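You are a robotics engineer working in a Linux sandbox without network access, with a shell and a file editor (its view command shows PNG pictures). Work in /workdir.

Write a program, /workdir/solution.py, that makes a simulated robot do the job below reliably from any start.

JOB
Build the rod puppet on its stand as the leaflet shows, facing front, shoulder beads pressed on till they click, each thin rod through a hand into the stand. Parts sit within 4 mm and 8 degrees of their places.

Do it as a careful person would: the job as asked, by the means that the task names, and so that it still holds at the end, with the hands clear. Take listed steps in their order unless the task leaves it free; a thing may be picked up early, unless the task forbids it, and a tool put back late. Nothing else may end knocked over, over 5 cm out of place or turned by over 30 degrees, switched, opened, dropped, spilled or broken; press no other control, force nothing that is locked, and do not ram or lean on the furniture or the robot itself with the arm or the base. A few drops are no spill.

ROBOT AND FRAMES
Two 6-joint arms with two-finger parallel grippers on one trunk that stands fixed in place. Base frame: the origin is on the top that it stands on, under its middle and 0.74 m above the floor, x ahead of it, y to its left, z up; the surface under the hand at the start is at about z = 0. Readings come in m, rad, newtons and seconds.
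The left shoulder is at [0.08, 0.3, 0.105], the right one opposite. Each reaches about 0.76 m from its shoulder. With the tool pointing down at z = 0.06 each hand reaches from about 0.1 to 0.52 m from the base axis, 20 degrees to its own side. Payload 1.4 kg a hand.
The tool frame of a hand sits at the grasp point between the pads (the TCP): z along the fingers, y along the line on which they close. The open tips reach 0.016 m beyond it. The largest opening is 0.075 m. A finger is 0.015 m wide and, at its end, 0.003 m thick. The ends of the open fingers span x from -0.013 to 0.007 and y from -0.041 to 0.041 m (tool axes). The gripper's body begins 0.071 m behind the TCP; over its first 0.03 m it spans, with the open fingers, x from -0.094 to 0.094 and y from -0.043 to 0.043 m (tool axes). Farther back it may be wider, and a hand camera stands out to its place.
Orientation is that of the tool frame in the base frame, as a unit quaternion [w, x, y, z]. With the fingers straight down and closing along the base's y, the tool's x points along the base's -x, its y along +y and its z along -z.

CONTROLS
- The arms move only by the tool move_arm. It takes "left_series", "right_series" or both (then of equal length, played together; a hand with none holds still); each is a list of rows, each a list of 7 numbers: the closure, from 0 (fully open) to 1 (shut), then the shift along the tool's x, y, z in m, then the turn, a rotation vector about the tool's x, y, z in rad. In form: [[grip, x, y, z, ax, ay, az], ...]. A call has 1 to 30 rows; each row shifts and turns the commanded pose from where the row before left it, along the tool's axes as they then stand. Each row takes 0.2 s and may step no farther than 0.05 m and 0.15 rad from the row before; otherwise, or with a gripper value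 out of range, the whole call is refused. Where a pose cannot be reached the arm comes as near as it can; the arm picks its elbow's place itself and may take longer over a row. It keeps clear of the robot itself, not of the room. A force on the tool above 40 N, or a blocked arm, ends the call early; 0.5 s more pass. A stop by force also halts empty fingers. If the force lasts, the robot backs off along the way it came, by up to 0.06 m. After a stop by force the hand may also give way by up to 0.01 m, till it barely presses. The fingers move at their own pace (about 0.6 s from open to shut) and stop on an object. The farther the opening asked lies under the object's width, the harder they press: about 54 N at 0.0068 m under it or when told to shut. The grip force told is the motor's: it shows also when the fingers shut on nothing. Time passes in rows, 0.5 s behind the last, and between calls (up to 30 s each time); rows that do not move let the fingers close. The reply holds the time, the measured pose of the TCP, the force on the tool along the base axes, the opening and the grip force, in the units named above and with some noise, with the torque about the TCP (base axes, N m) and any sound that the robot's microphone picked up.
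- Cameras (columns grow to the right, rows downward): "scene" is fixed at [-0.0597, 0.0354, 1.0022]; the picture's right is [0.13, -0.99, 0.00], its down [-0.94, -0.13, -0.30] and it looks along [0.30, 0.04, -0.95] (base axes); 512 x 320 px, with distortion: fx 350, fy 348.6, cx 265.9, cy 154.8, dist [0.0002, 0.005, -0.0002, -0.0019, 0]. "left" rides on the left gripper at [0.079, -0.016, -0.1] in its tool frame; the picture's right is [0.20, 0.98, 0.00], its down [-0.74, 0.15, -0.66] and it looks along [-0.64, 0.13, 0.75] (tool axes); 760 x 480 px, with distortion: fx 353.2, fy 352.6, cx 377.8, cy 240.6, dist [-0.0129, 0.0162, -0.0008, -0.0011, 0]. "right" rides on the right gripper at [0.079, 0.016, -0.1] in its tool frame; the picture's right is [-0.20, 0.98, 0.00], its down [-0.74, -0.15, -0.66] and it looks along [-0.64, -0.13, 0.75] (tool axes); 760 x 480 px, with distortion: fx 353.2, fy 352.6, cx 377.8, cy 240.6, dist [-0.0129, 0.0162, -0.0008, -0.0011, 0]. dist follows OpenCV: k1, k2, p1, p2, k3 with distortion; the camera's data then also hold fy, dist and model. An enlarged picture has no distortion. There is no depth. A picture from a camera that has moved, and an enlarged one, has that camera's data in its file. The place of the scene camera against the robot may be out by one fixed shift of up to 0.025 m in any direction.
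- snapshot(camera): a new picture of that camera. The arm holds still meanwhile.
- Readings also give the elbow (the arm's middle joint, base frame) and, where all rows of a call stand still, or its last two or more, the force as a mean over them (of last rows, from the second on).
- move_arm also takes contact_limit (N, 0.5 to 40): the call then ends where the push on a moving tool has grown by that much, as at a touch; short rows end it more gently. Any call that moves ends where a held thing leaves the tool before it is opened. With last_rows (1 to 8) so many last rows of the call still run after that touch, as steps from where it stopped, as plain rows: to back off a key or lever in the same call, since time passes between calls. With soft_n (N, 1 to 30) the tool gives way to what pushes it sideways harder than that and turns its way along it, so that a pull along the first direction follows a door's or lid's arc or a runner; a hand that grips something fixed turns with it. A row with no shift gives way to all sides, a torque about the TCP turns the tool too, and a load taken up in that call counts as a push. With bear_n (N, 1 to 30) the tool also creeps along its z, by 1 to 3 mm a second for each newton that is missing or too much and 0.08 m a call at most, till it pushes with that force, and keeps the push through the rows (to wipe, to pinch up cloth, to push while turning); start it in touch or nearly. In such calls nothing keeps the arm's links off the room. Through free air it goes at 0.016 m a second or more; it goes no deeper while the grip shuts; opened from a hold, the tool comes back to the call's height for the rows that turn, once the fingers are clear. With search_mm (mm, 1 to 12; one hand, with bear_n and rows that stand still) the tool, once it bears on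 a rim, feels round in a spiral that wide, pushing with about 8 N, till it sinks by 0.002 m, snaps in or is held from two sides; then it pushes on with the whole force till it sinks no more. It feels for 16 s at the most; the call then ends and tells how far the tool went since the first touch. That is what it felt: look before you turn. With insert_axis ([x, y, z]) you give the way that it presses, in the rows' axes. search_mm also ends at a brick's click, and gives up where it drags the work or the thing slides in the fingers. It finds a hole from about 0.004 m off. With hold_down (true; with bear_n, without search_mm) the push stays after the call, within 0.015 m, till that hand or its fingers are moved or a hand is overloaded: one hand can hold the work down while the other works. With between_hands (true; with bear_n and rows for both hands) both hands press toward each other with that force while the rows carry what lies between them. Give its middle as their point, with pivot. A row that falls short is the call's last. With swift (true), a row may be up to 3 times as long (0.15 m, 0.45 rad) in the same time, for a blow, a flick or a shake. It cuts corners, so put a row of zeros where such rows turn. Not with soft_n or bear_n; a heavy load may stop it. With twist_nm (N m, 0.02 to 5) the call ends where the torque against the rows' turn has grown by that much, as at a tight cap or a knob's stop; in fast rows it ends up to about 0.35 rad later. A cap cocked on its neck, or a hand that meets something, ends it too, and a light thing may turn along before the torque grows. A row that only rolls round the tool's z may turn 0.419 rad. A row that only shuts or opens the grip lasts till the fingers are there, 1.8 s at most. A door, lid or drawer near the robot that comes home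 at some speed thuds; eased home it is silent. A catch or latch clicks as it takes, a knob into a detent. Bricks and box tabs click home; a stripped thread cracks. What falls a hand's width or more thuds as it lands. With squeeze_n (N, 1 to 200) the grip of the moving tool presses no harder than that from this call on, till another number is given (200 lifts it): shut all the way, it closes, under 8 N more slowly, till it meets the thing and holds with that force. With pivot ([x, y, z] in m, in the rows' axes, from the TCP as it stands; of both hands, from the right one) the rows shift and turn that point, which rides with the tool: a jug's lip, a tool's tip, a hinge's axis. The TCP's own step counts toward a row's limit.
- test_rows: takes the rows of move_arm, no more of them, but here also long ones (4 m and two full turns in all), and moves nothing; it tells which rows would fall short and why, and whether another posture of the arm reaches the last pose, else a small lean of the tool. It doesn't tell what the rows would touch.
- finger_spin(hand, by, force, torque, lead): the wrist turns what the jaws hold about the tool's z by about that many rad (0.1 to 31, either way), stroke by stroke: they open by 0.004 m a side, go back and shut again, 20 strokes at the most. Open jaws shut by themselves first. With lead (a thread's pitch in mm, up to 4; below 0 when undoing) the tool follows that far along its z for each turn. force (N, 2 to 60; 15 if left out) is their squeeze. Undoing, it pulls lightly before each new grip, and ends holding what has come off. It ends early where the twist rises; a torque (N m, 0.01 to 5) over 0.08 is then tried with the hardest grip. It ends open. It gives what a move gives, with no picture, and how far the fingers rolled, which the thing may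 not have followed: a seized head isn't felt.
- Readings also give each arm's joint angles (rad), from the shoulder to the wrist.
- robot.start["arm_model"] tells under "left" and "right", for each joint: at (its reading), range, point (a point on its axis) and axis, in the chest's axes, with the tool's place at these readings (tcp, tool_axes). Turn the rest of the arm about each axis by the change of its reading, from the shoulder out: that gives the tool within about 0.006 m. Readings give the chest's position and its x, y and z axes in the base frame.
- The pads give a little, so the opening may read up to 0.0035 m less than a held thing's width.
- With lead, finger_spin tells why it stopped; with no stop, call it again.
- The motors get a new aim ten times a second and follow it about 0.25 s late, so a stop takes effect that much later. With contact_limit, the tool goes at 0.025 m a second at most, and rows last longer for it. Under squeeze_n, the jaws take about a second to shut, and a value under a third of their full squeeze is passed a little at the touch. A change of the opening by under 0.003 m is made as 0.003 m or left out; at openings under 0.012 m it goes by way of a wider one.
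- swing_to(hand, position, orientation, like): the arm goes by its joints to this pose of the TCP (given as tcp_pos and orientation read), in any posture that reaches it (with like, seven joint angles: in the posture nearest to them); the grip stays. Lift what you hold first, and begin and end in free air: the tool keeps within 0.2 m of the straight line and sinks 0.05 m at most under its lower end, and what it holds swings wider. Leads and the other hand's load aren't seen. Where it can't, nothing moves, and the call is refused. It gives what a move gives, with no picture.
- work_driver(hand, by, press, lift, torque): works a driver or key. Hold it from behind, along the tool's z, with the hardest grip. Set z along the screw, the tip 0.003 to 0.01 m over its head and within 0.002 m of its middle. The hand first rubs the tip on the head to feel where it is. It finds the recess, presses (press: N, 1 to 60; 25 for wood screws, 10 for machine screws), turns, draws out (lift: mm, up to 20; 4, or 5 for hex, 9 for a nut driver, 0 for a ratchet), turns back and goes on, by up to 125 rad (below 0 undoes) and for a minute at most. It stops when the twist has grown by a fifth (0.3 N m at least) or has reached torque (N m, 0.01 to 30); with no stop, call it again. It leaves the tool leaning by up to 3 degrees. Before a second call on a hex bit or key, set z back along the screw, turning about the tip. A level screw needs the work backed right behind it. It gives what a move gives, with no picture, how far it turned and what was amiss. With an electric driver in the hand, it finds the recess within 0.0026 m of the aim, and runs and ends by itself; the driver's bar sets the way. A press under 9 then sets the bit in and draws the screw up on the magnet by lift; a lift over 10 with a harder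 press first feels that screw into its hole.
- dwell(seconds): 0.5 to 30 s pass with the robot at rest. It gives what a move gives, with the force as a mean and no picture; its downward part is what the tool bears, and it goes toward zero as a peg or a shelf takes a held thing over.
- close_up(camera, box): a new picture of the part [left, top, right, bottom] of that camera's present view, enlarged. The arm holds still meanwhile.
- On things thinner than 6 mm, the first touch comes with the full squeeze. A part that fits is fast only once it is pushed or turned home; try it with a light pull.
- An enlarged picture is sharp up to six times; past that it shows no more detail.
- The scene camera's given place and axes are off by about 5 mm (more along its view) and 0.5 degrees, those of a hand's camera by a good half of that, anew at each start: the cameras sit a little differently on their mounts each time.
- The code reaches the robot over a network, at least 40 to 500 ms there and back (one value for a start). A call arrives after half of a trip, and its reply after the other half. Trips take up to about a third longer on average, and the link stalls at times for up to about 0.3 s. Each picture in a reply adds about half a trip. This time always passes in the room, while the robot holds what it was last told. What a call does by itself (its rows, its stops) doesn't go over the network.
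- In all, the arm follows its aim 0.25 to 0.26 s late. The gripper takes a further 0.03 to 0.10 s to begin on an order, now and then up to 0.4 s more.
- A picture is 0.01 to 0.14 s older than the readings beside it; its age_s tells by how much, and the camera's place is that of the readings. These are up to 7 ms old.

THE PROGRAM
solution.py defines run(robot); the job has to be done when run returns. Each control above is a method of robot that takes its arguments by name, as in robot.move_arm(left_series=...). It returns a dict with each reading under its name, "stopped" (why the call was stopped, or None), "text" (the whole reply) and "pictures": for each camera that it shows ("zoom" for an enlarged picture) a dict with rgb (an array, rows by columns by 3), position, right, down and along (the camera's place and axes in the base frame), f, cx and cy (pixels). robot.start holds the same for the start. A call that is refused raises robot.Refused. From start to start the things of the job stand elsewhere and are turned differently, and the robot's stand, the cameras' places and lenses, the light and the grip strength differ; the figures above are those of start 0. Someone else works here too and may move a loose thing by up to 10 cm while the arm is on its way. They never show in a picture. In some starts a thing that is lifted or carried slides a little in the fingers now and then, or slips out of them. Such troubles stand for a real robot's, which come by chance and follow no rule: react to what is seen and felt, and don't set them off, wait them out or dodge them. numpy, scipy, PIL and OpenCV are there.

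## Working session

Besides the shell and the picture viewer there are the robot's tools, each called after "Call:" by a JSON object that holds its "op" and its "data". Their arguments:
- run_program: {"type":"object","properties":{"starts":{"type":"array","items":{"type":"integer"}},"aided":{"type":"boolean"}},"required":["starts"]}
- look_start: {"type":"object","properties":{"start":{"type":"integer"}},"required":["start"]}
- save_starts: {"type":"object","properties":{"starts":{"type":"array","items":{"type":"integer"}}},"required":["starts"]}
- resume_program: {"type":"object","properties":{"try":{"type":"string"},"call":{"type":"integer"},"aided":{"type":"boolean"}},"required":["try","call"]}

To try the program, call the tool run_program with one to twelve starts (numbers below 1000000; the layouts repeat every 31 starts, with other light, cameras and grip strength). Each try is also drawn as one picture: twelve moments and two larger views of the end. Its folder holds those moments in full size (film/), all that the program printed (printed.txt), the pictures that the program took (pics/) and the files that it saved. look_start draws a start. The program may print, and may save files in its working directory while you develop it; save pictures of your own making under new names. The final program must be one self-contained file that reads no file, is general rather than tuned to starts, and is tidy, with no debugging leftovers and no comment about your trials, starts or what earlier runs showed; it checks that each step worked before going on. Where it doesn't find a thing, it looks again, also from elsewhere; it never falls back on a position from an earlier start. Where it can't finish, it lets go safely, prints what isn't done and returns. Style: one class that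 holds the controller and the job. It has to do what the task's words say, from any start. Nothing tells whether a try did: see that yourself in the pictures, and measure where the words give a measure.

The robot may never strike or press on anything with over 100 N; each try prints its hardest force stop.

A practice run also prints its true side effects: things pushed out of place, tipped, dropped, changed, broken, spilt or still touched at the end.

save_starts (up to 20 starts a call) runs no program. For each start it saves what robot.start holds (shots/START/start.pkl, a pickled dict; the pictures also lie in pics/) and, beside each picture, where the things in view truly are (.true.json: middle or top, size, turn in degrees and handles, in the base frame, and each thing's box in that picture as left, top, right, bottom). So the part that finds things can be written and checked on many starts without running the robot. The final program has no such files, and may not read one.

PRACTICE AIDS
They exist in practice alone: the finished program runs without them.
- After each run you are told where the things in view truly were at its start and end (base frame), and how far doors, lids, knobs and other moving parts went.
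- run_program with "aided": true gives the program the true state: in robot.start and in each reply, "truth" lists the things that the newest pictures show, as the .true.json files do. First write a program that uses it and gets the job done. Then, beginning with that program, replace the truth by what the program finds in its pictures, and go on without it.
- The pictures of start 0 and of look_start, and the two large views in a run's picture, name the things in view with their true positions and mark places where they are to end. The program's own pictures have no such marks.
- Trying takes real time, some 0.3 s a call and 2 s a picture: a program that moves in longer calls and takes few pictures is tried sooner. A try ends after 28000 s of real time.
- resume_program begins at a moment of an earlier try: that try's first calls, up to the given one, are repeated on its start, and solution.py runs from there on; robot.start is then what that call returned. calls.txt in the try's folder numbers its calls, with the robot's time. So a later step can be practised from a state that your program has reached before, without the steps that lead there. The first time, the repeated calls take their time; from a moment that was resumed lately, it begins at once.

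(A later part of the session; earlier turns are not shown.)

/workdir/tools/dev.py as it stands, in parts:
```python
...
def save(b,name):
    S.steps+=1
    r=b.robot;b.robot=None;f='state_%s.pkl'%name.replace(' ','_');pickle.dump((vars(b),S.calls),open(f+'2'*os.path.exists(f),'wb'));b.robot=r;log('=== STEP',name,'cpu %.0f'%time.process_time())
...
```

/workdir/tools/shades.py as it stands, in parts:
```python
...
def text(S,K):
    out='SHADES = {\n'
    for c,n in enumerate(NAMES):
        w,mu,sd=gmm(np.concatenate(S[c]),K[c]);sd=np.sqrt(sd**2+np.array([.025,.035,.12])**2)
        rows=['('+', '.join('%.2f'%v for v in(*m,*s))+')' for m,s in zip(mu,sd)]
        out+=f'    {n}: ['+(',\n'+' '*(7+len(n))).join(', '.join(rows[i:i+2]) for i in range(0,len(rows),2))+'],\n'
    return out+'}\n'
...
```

View /workdir/tmp/m.jpg

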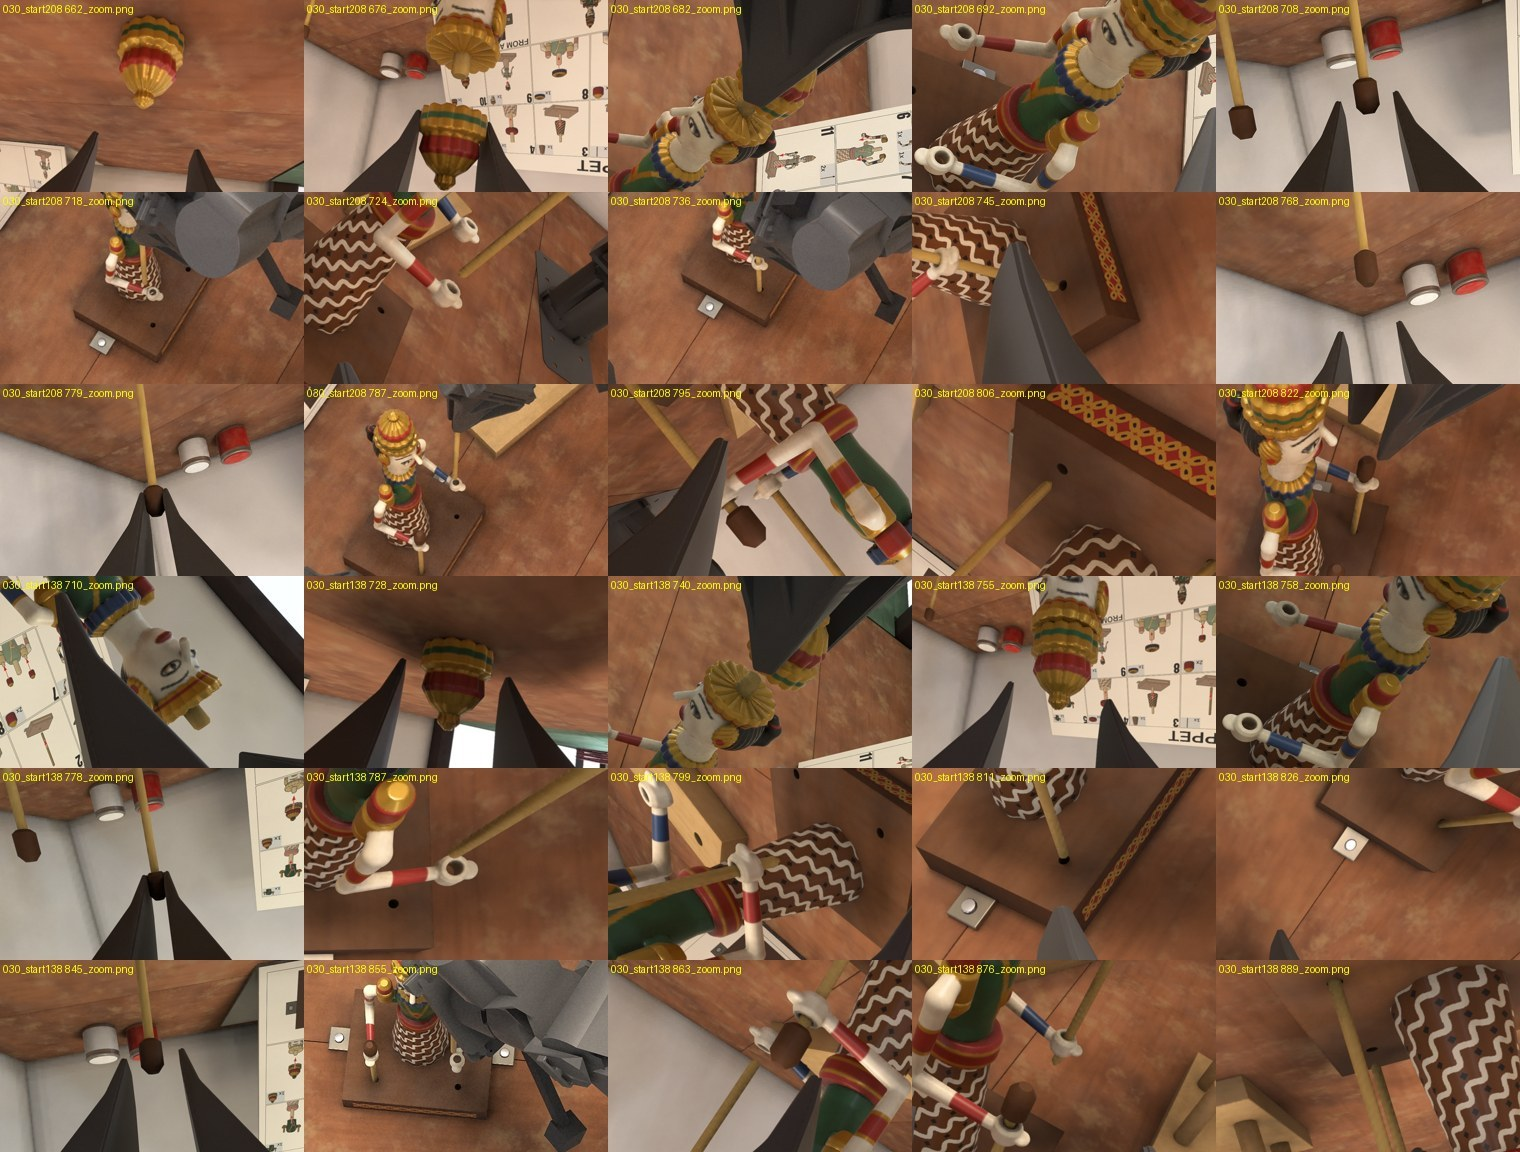

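```bash
cd /workdir && cat > tools/rescans.py <<'P'
import sys,glob
for d in sorted(glob.glob(f'/workdir/runs/{sys.argv[1]}_start*')):
    L=[l.split() for l in open(d+'/calls.txt')]
    out=[];i=0
    while i<len(L):
        j=i
        while j<len(L) and L[j][3]=='close_up': j+=1
        if j-i>=6 and L[i-1][3]=='snapshot': out.append((L[i][0],L[i][1],j-i))
        i=max(j,i+1)
    print(d.split('/')[-1],len(L),out)
P
python tools/rescans.py 030; ls runs/030_start150/pics | grep -v json | sort -n | tr '\n' ' ' | sed 's/\.png//g'
```

```text
030_start102 815 [('8', '12.9', 12)]
030_start112 780 [('8', '15.9', 10)]
030_start129 744 [('8', '12.6', 14)]
030_start138 859 [('8', '14.6', 13)]
030_start150 941 [('8', '14.2', 13)]
030_start208 784 [('8', '14.3', 12)]
030_start27 817 [('8', '12.9', 11)]
030_start29 741 [('8', '16.3', 8)]
030_start30 798 [('8', '16.2', 12), ('256', '568.4', 11)]
030_start78 776 [('8', '12.7', 11)]
030_start83 867 [('8', '15.4', 8)]
000_left 000_right 000_scene 009_scene 010_zoom 011_zoom 012_zoom 013_zoom 014_zoom 015_zoom 016_zoom 017_zoom 018_zoom 019_zoom 020_zoom 021_zoom 022_zoom 025_left 027_left 030_left 032_left 035_left 037_left 040_left 043_right 045_right 048_right 050_right 053_right 055_right 058_right 062_left 063_zoom 068_left 069_zoom 072_left 073_zoom 079_scene 083_right 084_zoom 088_right 089_zoom 098_zoom 099_zoom 102_zoom 106_zoom 108_zoom 109_zoom 119_zoom 120_zoom 124_zoom 127_zoom 133_scene 137_left 138_zoom 143_left 144_zoom 153_zoom 157_zoom 160_zoom 164_zoom 191_zoom 195_zoom 198_zoom 204_scene 208_left 209_zoom 213_left 214_zoom 222_zoom 225_zoom 229_zoom 231_zoom 232_zoom 246_zoom 249_zoom 255_scene 259_left 260_zoom 263_left 264_zoom 273_zoom 276_zoom 279_zoom 281_zoom 282_zoom 298_zoom 299_zoom 303_zoom 308_scene 312_left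 313_zoom 316_left 317_zoom 325_zoom 326_zoom 330_zoom 331_zoom 334_zoom 336_zoom 337_zoom 347_zoom 348_zoom 353_scene 357_left 358_zoom 362_left 363_zoom 371_zoom 372_zoom 376_zoom 379_zoom 381_zoom 382_zoom 394_zoom 395_zoom 396_zoom 402_scene 406_left 407_zoom 411_left 412_zoom 420_zoom 424_zoom 427_zoom 429_zoom 430_zoom 438_zoom 439_zoom 445_zoom 446_zoom 450_zoom 458_zoom 459_zoom 462_zoom 470_zoom 471_zoom 474_zoom 478_zoom 487_zoom 488_zoom 491_zoom 494_zoom 509_zoom 510_zoom 515_scene 519_right 520_zoom 523_right 524_zoom 531_zoom 534_zoom 535_zoom 538_zoom 540_zoom 541_zoom 555_zoom 556_zoom 557_zoom 558_zoom 563_scene 567_left 568_zoom 571_left 572_zoom 578_zoom 581_zoom 584_zoom 586_zoom 587_zoom 598_zoom 599_zoom 604_scene 608_left 609_zoom 612_left 613_zoom 622_left 623_zoom 629_left 630_zoom 633_scene 638_left 639_zoom 642_left 643_zoom 649_zoom 652_zoom 655_zoom 657_zoom 658_zoom 668_zoom 671_zoom 676_scene 680_left 681_zoom 684_left 685_zoom 691_zoom 694_zoom 697_zoom 699_zoom 700_zoom 706_zoom 707_zoom 710_zoom 718_zoom 719_zoom 729_zoom 730_zoom 731_zoom 732_zoom 737_scene 741_left 742_zoom 746_left 747_zoom 753_zoom 761_scene 765_left 766_zoom 771_left 772_zoom 781_zoom 789_scene 793_left 794_zoom 799_left 800_zoom 807_zoom 815_scene 819_left 820_zoom 825_left 826_zoom 833_zoom 841_scene 845_left 846_zoom 850_left 851_zoom 858_zoom 859_zoom 864_zoom 867_zoom 875_zoom 878_zoom 884_zoom 887_zoom 890_zoom 903_zoom 904_zoom 909_scene 913_right 914_zoom 917_right 918_zoom 924_zoom 925_zoom 928_zoom 931_zoom 933_zoom 934_zoom 941_zoom 942_zoom 947_zoom 950_zoom 960_zoom 961_zoom 965_zoom 974_zoom 975_zoom 976_zoom 977_zoom 978_zoom 979_zoom 980_zoom 981_zoom 982_zoom 983_zoom 986_zoom 
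```

```bash
cd /workdir && cat > tools/pm.py <<'P'
import sys,glob,re
from PIL import Image,ImageDraw
run=sys.argv[1]; a,b=map(int,sys.argv[2:4]); n=int(sys.argv[4]) if len(sys.argv)>4 else 5
W=1520//n;H=W*12//19
num=lambda f:int(re.findall(r'/(\d+)_[a-z]+\.png',f)[0])
fs=[f for f in sorted(glob.glob(f'/workdir/runs/{run}/pics/*.png'),key=num) if a<=num(f)<=b]
im=Image.new('RGB',(W*n,H*((len(fs)+n-1)//n)))
for c,f in enumerate(fs):
    t=Image.open(f).convert('RGB').resize((W,H)); ImageDraw.Draw(t).text((3,3),f.split('/')[-1],fill=(255,255,0)); im.paste(t,(c%n*W,c//n*H))
im.save(sys.argv[5] if len(sys.argv)>5 else '/workdir/tmp/m.jpg',quality=88)
P
python tools/pm.py 030_start150 737 859 5
```

```text
(no output)
```

View /workdir/tmp/m.jpg

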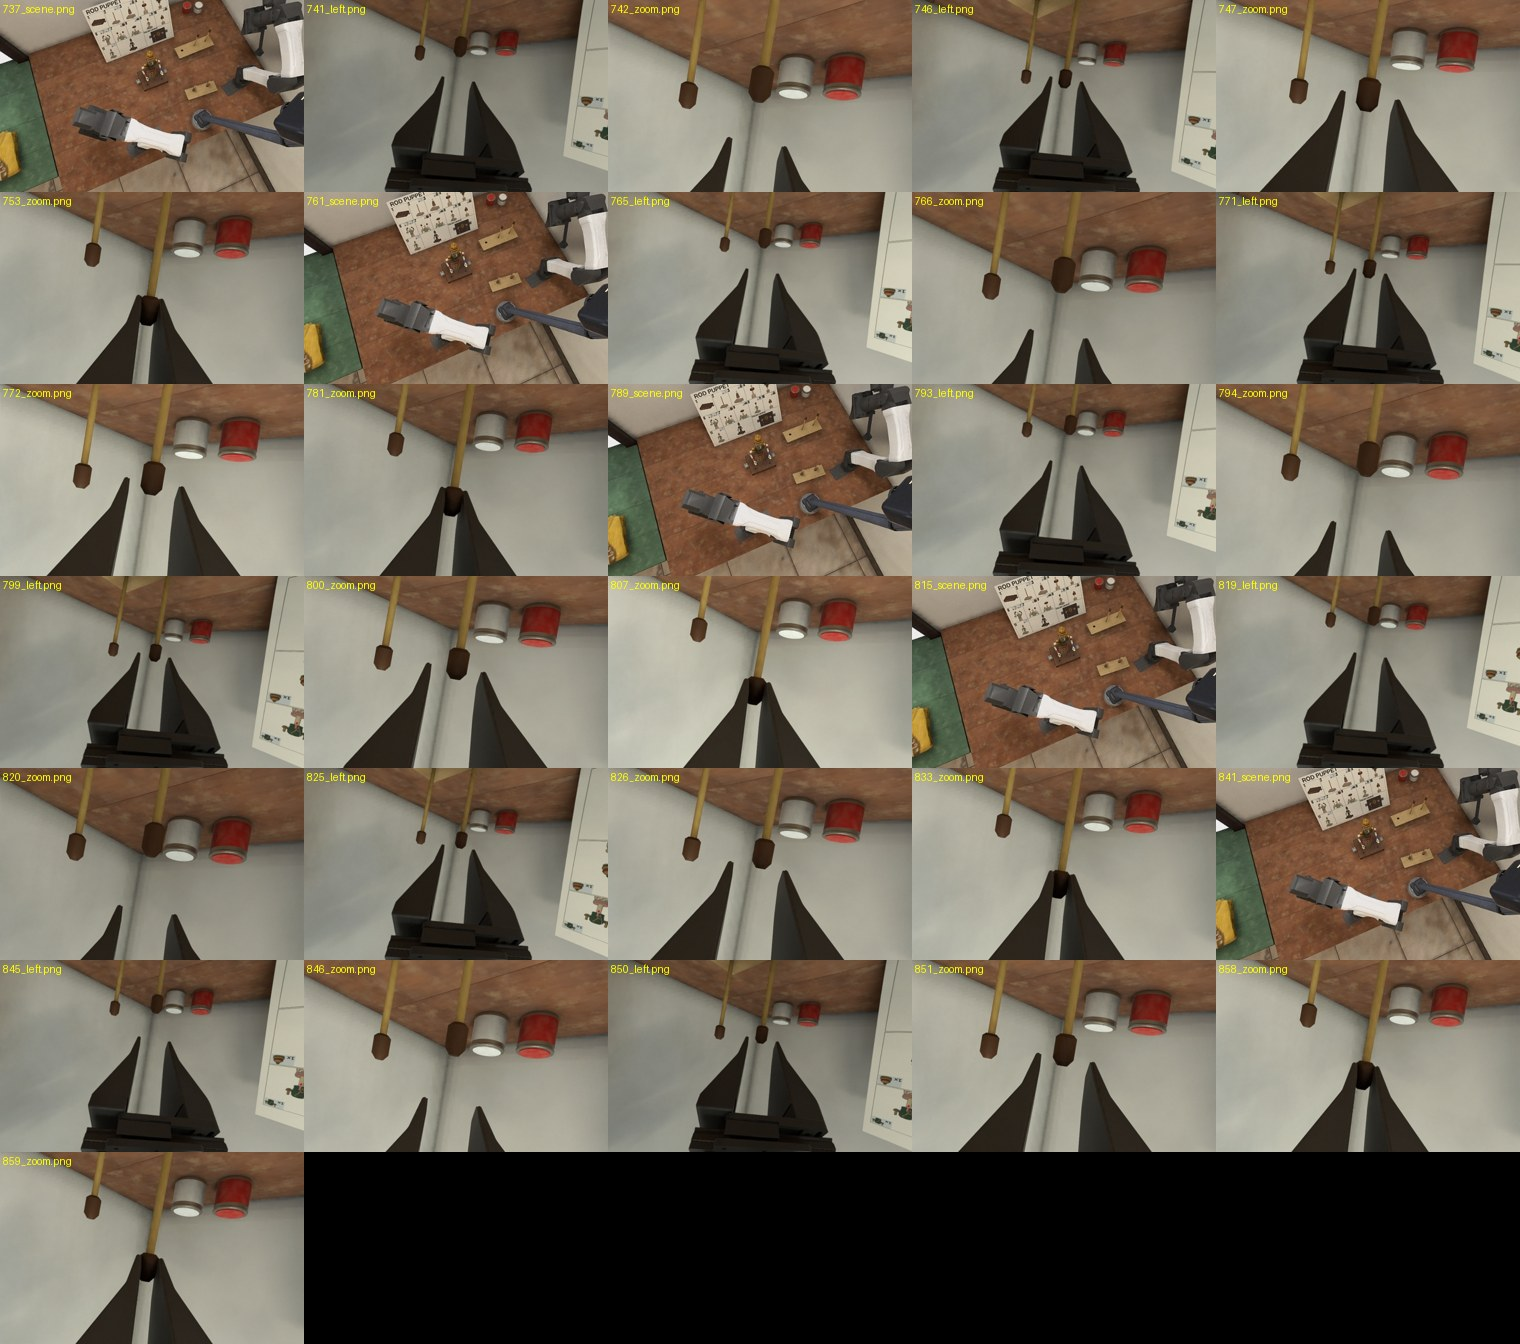

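```bash
cd /workdir && cat src/c_fitting.py && cat src/e_finding.py
```

```text
# ---------------------------------------------------------------- fitting things to pictures

TONE_LOW, TONE_STEP, TONE_COUNT = np.array([-1.6, -1.2, -2.4]), np.array([0.05, 0.04, 0.1]), np.array([60, 60, 40])
TABLE_LEVELS, SHEEN_LEVELS = np.array([128, 65, 88]), np.array([92, 84, 88])


def tones(view, pixels):
    """Redness, blueness and brightness at the pixels, as logarithms relative to the table's colour."""
    levels = np.log(sample(view.rgb, pixels) + np.float32(8)) - view.balance
    levels[..., [0, 2]] -= levels[..., [1]]
    return levels[..., [0, 2, 1]]


def likeness_table(lights):
    """For every colour, how well each tone suits it, from 0 to 1. The last row, for NOTHING, is all ones.

    Lights: the ways in which the colours may be seen, each as a share of the full light, a sheen and a weight."""
    cells = TONE_LOW + (np.indices(TONE_COUNT).reshape(3, -1).T + 0.5) * TONE_STEP
    table = np.zeros((len(SHADES) + 1, len(cells)), np.float32)
    for (colour, shades), (light, sheen, weight) in itertools.product(SHADES.items(), lights):
        for shade in np.array(shades):
            levels = np.exp(shade[2] + np.array([shade[0], shade[1], 0])) * TABLE_LEVELS
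            middle = np.log(((levels - 8) * light + 8 + sheen * SHEEN_LEVELS) / TABLE_LEVELS)
            middle[:2] -= middle[2]
            squares = (((cells - middle) / (shade[3:] + 0.03 * (1 - light))) ** 2).sum(1)
            table[colour] = np.maximum(table[colour], weight * np.exp(-0.25 * np.maximum(squares - 4, 0)))
    table[NOTHING] = 1
    return table


LIKENESS = likeness_table([(1, 0, 1)])
LIKENESS_IN_SHADOW = likeness_table([(1, 0, 1), (0.55, 0, 0.86), (0.3, 0, 0.74), (0.6, 0.2, 0.7), (0.6, 0.6, 0.5)])


def tone_cells(tone):
    cell = np.clip((tone - TONE_LOW) / TONE_STEP, 0, TONE_COUNT - 1).astype(int)
    return (cell[..., 0] * TONE_COUNT[1] + cell[..., 1]) * TONE_COUNT[2] + cell[..., 2]


def edge_scores(view, edges, pixels, reach):
    """From 0 to 1, how much the picture looks like these edges when they are laid at these pixels."""
    sides = [tones(view, pixels + sign * edges.across * reach) for sign in (-1, 1)]
    cells = [tone_cells(side) for side in sides]
    contrast = (sides[0] - sides[1]) ** 2 @ np.array([2.0, 2.0, 1.0])
    score = contrast / (contrast + 0.012)
    for k in (0, 1):
        known = 0.1 + 0.9 * LIKENESS_IN_SHADOW[edges.colours[k], cells[k]]
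        score *= np.where(edges.colours[k] == NOTHING, 1 - 0.5 * LIKENESS[edges.colours[1 - k], cells[k]], known)
    return score


def expected_edges(thing, view, things, most):
    """A thing's visible edges with their pixels and with how these move as the thing moves."""
    edges = visible_edges(thing, view, [t for t in [*things, *view.robot] if t is not thing])
    if len(edges.points) < 6:
        return None
    chosen = np.unique(np.linspace(0, len(edges.points) - 1, most).astype(int))
    points, normals = edges.points[chosen], edges.normals[chosen]
    axes = thing.pose[:3, :3].T
    moves = np.concatenate([np.broadcast_to(axes[:, None], (3, *points.shape)),
                            np.cross(axes[:, None], points - thing.pose[:3, 3])])
    pixels = project(view, points)
    along = unit(project(view, points + 0.01 * unit(np.cross(normals, points - view.pose[:3, 3]))) - pixels)
    across = along[:, ::-1] * [1, -1]
    scale = ((project(view, points + 0.01 * normals) - pixels) * across).sum(1) / 0.01
    return Record(points=points, normals=normals, colours=edges.colours[:, chosen], pixels=pixels, moves=moves,
                  across=across * np.sign(scale)[:, None], scale=np.abs(scale),
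                  flow=(project(view, points + 1e-4 * moves) - pixels) / 1e-4)


def search(thing, views, things, rounds=4, tries=250):
    """Moves a thing, within its doubt, to where its edges suit the views best. Gives the score there."""
    shown = [(view, edges) for view in views if (edges := expected_edges(thing, view, things, 70))]
    if not shown:
        return 0.0
    chance = np.random.default_rng(0)
    root = np.linalg.cholesky(thing.doubt)
    best, spread, score = np.zeros(6), 1.3 * np.eye(6), 0.0
    for _ in range(rounds):
        guesses = best + chance.normal(size=(tries, 6)) @ spread.T * np.linspace(0, 1.2, tries)[:, None] ** 0.5
        scores = -0.002 * (guesses ** 2).sum(1)
        for view, edges in shown:
            blur = np.sqrt(np.mean(np.tensordot((root @ spread).T, edges.flow, 1) ** 2) * 6)
            reach = np.maximum(np.clip(0.5 * blur, 0.5 * edges.scale, thing.shape.radius / 14 * edges.scale), 1.8)
            pixels = edges.pixels + np.tensordot(guesses @ root.T, edges.flow, 1)
            scores += edge_scores(view, edges, pixels, reach[:, None]).sum(1) / sum(len(e.points) for _, e in shown)
        elite = guesses[np.argsort(-scores)[:tries // 14]]
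        best, score = elite[0], scores.max()
        spread = np.linalg.cholesky(0.35 * np.cov(elite.T) + 0.05 * spread @ spread.T)
    thing.pose = thing.pose @ from_step(root @ best)
    return score


def measure_edges(view, edges, reach):
    """How far each edge truly lies from where it is expected (mm), and how clear it is."""
    span = np.maximum(reach * edges.scale, 1.5)
    offsets = np.linspace(-1.3, 1.3, 23)[:, None] * span
    pixels = edges.pixels + offsets[..., None] * edges.across
    stride = np.maximum(0.12 * span, 1)[:, None] * edges.across
    slope = length(sum(sample(view.rgb, pixels + aside + stride).astype(float) - sample(view.rgb, pixels + aside - stride)
                       for aside in np.multiply.outer([-1.5, 0, 1.5], edges.across[:, ::-1] * [1, -1])))
    before, here, after = slope[:-2], slope[1:-1], slope[2:]
    clear = edge_scores(view, edges, pixels[1:-1], np.maximum(0.6 * edges.scale, 2)[:, None])
    clear *= (here >= before) & (here > after)
    peak = np.argmax(clear * np.sqrt(here) * np.exp(-0.5 * (offsets[1:-1] / span) ** 2), 0), np.arange(len(span))
    between = (after[peak] - before[peak]) / np.maximum(2 * (2 * here[peak] - before[peak] - after[peak]), 1e-6)
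    found = offsets[1:-1][peak] + np.clip(between, -0.5, 0.5) * (offsets[1] - offsets[0])
    faint = np.clip(0.14 * length(sample(view.rgb, edges.pixels[None])[0].astype(float)), 9, 20)
    return found / edges.scale, clear[peak] * np.minimum(here[peak] / faint, 1)


def refine(movers, views, things, priors):
    """Fits several things to the edges in several views at once, allowing for a small error of each view.

    Sets each thing's pose, doubt and support (how much of its outline the pictures bear out)."""
    count = 6 * len(movers)
    size = count + len(views) * (3 + len(movers))
    errors = np.zeros(size - count)
    for reach in (1.8, 1.0, 0.6):
        rows, gaps, weights, noises, tally = [], [], [], [], np.zeros((len(movers), 2))
        for (v, view), (m, thing) in itertools.product(enumerate(views), enumerate(movers)):
            edges = expected_edges(thing, view, things, 260)
            if not edges:
                continue
            row, first = np.zeros((len(edges.points), size)), count + v * (3 + len(movers))
            row[:, 6 * m:6 * m + 6] = (edges.moves * edges.normals).sum(2).T
            row[:, first:first + 3] = edges.normals * view.error
            outward = ((edges.points - edges.points.mean(0)) * edges.normals).sum(1)
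            noise = np.hypot(0.15, 0.25 / edges.scale)
            row[:, first + 3 + m] = 0.6 * noise * outward / (np.abs(outward).mean() + 0.1)
            known = row[:, count:] @ errors
            edges.pixels = edges.pixels + (known * edges.scale)[:, None] * edges.across
            gap, clear = measure_edges(view, edges, reach)
            tally[m] += clear.sum(), len(clear)
            rows.append(row), gaps.append(gap + known), noises.append(noise)
            weights.append(clear ** 2 * min(1, 50 / len(clear)) / noise ** 2)
        for thing, (borne, expected) in zip(movers, tally):
            thing.support, thing.shown = borne / max(expected, 12), int(expected)
        if not rows:
            return
        rows, gaps, weights, noises = map(np.concatenate, (rows, gaps, weights, noises))
        belief, start, step = np.eye(size), np.zeros(size), np.r_[np.zeros(count), errors]
        for m, (thing, (prior, doubt)) in enumerate(zip(movers, priors)):
            belief[6 * m:6 * m + 6, 6 * m:6 * m + 6] = np.linalg.inv(doubt)
            start[6 * m:6 * m + 6] = to_step(invert(thing.pose) @ prior)
        for width in np.geomspace(4 * reach, 1.3, 6):
            weighted = rows.T * weights / (1 + ((gaps - rows @ step) / (width * noises)) ** 2 / 2) ** 2
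            doubt = np.linalg.inv(belief + weighted @ rows)
            step = doubt @ (belief @ start + weighted @ gaps)
        errors = step[count:]
        for m, thing in enumerate(movers):
            thing.pose = thing.pose @ from_step(step[6 * m:6 * m + 6])
            thing.doubt = doubt[6 * m:6 * m + 6, 6 * m:6 * m + 6]


def fit(movers, views, things):
    priors = [(thing.pose, thing.doubt) for thing in movers]
    for thing in movers:
        search(thing, views, things, 5, 600)
    refine(movers, views, things, priors)


def align(view, known, things):
    """Shifts a view sideways until some things of known pose suit it."""
    shown = [edges for thing in known if (edges := expected_edges(thing, view, things, 80))]
    best, count = np.zeros(3), sum(len(edges.points) for edges in shown) + 10
    for stride, steps in ((0.9, 17), (0.25, 6)):
        shifts = best + stride * np.array(list(itertools.product(range(-steps, steps + 1), repeat=2))) @ view.pose[:3, :2].T
        scores = -0.016 * length(shifts)
        for edges in shown:
            reach = np.maximum(0.8 * stride * edges.scale, 1.8)[:, None]
            scores += edge_scores(view, edges, project(view, edges.points + shifts[:, None]), reach).sum(1) / count
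        best = shifts[scores.argmax()]
    view.pose = shift(-best) @ view.pose


def surface_tones(thing, view, things):
    """The colours that a view should show at some points of a thing, and the cells of the tones that it has there."""
    points = apply(thing.pose, line_points(thing.shape, np.array([500.0, 0, 0]), 5)[0])
    points = points[::len(points) // 150 + 1]
    points = points + 2 * unit(middle_of(thing) - points)
    pixels, eye = project(view, points), view.pose[:3, 3]
    _, colours, index = hit_things([thing, *things, *view.robot], eye, unit(points - eye))
    shown = (index == 0) & inside(view, pixels)
    return colours[shown], tone_cells(tones(view, pixels[None]))[0, shown]


def colour_match(thing, views, things):
    """From 0 to 1, how well the views show a thing's colours where it should be."""
    matches = [LIKENESS_IN_SHADOW[surface_tones(thing, view, things)] for view in views]
    return np.concatenate([np.zeros(3), *matches]).mean()


def bare_share(thing, view, things):
    """From 0 to 1, how much bare table a view shows where a thing should be."""
    colours, cells = surface_tones(thing, view, things)
    return np.sum(LIKENESS[TABLE, cells] > LIKENESS_IN_SHADOW[colours, cells] + 0.1) / (len(cells) + 10)


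def middle_of(thing):
    return apply(thing.pose, thing.shape.middle)


def doubt_of(shifts, turns, about=np.eye(4)):
    """Covariance of a thing's pose from deviations in mm and degrees along the axes of a frame fixed to it."""
    turn, lever = about[:3, :3], np.cross(np.eye(3), about[:3, 3])
    carry = np.block([[turn, lever @ turn], [np.zeros((3, 3)), turn]])
    return carry @ np.diag(np.r_[np.broadcast_to(shifts, 3), np.radians(np.broadcast_to(turns, 3))] ** 2) @ carry.T
# ---------------------------------------------------------------- finding things on the table

TABLE_MIDDLE, TABLE_REACH = np.array([250, 0]), np.array([480, 740])


def level_map(views, grid, colour, height):
    """How much the views agree that a colour, and not the table's, lies at this height over each place of the grid."""
    points = np.dstack([grid, np.full(grid.shape[:2], height)]).astype(np.float32)
    total, count = np.zeros(grid.shape[:2]), np.full(grid.shape[:2], 0.2)
    for view in views:
        pixels = project(view, points)
        shown = inside(view, pixels)
        if shown.any():
            window = ndimage.find_objects(shown.astype(int))[0]
            shown = shown[window] * sample(view.unhidden, pixels[window] / 8 - 0.44)
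            cells = tone_cells(tones(view, pixels[window]))
            total[window] += shown * LIKENESS[colour, cells] * (1 - 0.8 * LIKENESS[TABLE, cells])
            count[window] += shown
    return (total / count).astype(np.float32)


def likely_poses(kind, rest, views, cell=3):
    """Poses at which the colours seen from above suit a thing that rests in the given way; the best come first.

    Batik is told by its white flecks, as its brown is too like the table."""
    form = SHAPES[kind]
    grid = TABLE_MIDDLE + np.stack(np.meshgrid(*(np.arange(-r, r, cell) for r in TABLE_REACH), indexing="ij"), -1)
    half = int((length(apply(rest, form.middle)[:2]) + form.radius + 20) / cell)
    eye = 1e4 * UP
    lines = unit(np.c_[np.indices((2 * half + 1,) * 2).reshape(2, -1).T * cell - half * cell, np.zeros((2 * half + 1) ** 2)] - eye)
    depth, colours, _ = (a.reshape(2 * half + 1, -1) for a in hit_things([thing_at(kind, rest)], eye, lines))
    layers = []
    for colour in set(colours.ravel()) - {NOTHING, BORE}:
        patch = (colours == colour).astype(np.float32)
        if patch.sum() > 0.05 * (colours != NOTHING).sum():
            ring = cv2.dilate(patch, cv2.getStructuringElement(cv2.MORPH_ELLIPSE, (11, 11))) - patch
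            layers.append((level_map(views, grid, WHITE if colour == BATIK else colour, eye[2] - np.median(depth[patch > 0])),
                           patch / patch.sum() - 0.7 * ring / ring.sum()))
    yaws = np.arange(0, 360, 360 if kind in ROUND and is_upright(rest) else 5)
    best, turn = np.full(grid.shape[:2], -np.inf), np.zeros(grid.shape[:2])
    for yaw in yaws:
        spin = cv2.getRotationMatrix2D((half, half), float(yaw), 1)
        score = sum(cv2.filter2D(level, -1, cv2.warpAffine(kernel, spin, kernel.shape)) for level, kernel in layers)
        best, turn = np.maximum(score, best), np.where(score > best, np.radians(yaw), turn)
    rivals = 0 if is_upright(rest) else ndimage.maximum_filter(best, 2 * half)
    peaks = np.argwhere((best == ndimage.maximum_filter(best, 7)) & (best > np.maximum(0.7 * rivals, 0.05)))
    peaks = sorted(map(tuple, peaks), key=lambda peak: -best[peak])
    return [upright(*grid[peak], turn[peak]) @ rest for peak in peaks]


@functools.cache
def ways_of_lying(kind):
    """The poses in which a thing may come to rest on its side; the steadiest come first."""
    points = line_points(SHAPES[kind], np.array([500.0, 0, 0]), 2)[0]
    planes, middle = ConvexHull(points).equations, points.mean(0)
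    heights = -planes @ [*middle, 1]
    faces = np.array([planes[k] for k in np.argsort(heights)
                      if abs(planes[k, 2]) < 0.57 and (planes @ [*(middle + heights[k] * planes[k, :3]), 1]).max() < 0.1])
    downs = np.c_[length(faces[:, :2]), faces[:, 2]] if kind in ROUND else faces[:, :3]
    rests = [pose(swing(face[:3], -UP), -face[3] * UP) for k, face in enumerate(faces) if (downs[:k] @ downs[k] < 0.9).all()]
    return [shift(apply(rest, SHAPES[kind].middle) * [-1, -1, 0]) @ rest for rest in rests[:4]]


def ways_of_resting(name, fallen):
    """The poses in which the named thing may rest on the table. Parts that come in a holder cannot stand."""
    return [np.eye(4)] * (name not in HOLDER_OF) + (ways_of_lying(STEPS[name].kind) if fallen else [])


def scale_at(view, point):
    """How many pixels a view gives to a mm at a point; none where it does not show the point."""
    pixel = project(view, point)
    return inside(view, pixel, 12) * sample(view.unhidden, pixel[None, None] / 8)[0, 0] * view.f / length(point - view.pose[:3, 3])


def best_views(views, point, count):
    """The views that show a point largest."""
    return [view for view in sorted(views, key=lambda view: -scale_at(view, point))[:count] if scale_at(view, point) > 0]


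def sliding_doubt(thing, slide, turn):
    """The doubt of a thing that rests on the table."""
    tip = 0.05 if is_upright(thing.pose) else min(4, 100 / thing.shape.radius)
    return doubt_of((slide, slide, 0.2 + tip / 5), (tip, tip, turn), pose(thing.pose[:3, :3].T, thing.shape.middle))


def contents(holder, names):
    """The named parts, where their holder bears them."""
    return {name: thing_at(STEPS[name].kind, holder.pose @ shift(at), doubt_of(1, 2))
            for name, at in HOLDERS.get(holder.kind, {}).items() if name in names}


def try_pose(kind, frame, views, things, inside_it=()):
    """The thing fitted near a pose on the table, turned whichever way suits the views best, with its merit."""
    middle, lying, trials = apply(frame, SHAPES[kind].middle), not is_upright(frame), []
    views, pivot = best_views(views, middle, 5), shift(middle if lying else frame[:3, 3])
    turns = 2 if lying else 1 if kind in ROUND else 8 if kind in ("head", *POSTS) else 2
    for yaw in np.arange(turns) * 2 * np.pi / turns:
        thing = thing_at(kind, pivot @ upright(0, 0, yaw) @ invert(pivot) @ frame)
        prior = thing.pose, sliding_doubt(thing, 12 if kind in HOLDERS else 3, 15 if turns == 8 else 5)
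        thing.doubt = prior[1]
        trials.append((search(thing, views, things, rounds=5), thing, prior))
    trials = sorted(trials, key=lambda trial: -trial[0])[:2]
    for _, thing, prior in trials:
        thing.doubt = prior[1] / 4
        search(thing, views, things)
        refine([thing], views, things, [prior])
        parts = list(contents(thing, inside_it).values())
        fit(parts, views, [thing, *things])
        thing.merit = np.mean([t.support for t in [thing, *parts]]) * colour_match(thing, views, things + parts)
        thing.merit *= min(thing.shown / 60, 1)
    return max((thing for _, thing, _ in trials), key=lambda thing: thing.merit)


def chest_mark(torso, views, things):
    """Above zero where the views show the gold V on the side taken for the torso's front, below zero otherwise."""
    total = 0.0
    for view in views:
        eye = view.pose[:3, 3]
        facing = unit(eye - middle_of(torso)) @ torso.pose[:3, 0]
        points = apply(torso.pose, list(itertools.product([13.5 * np.sign(facing)], range(-8, 9, 2), range(18, 43, 2))))
        pixels = project(view, points)
        shown = inside(view, pixels) & (hit_things([torso, *things, *view.robot], eye, unit(points - eye))[2] == 0)
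        if abs(facing) > 0.35 and shown.mean() > 0.7 and view.f > 0.7 * length(eye - points[0]):
            redness = tones(view, pixels[None, shown])[0, :, 0]
            total += facing * np.clip((np.ptp(np.percentile(redness, [15, 92])) - 0.35) / 0.15, -1, 1)
    return total
```

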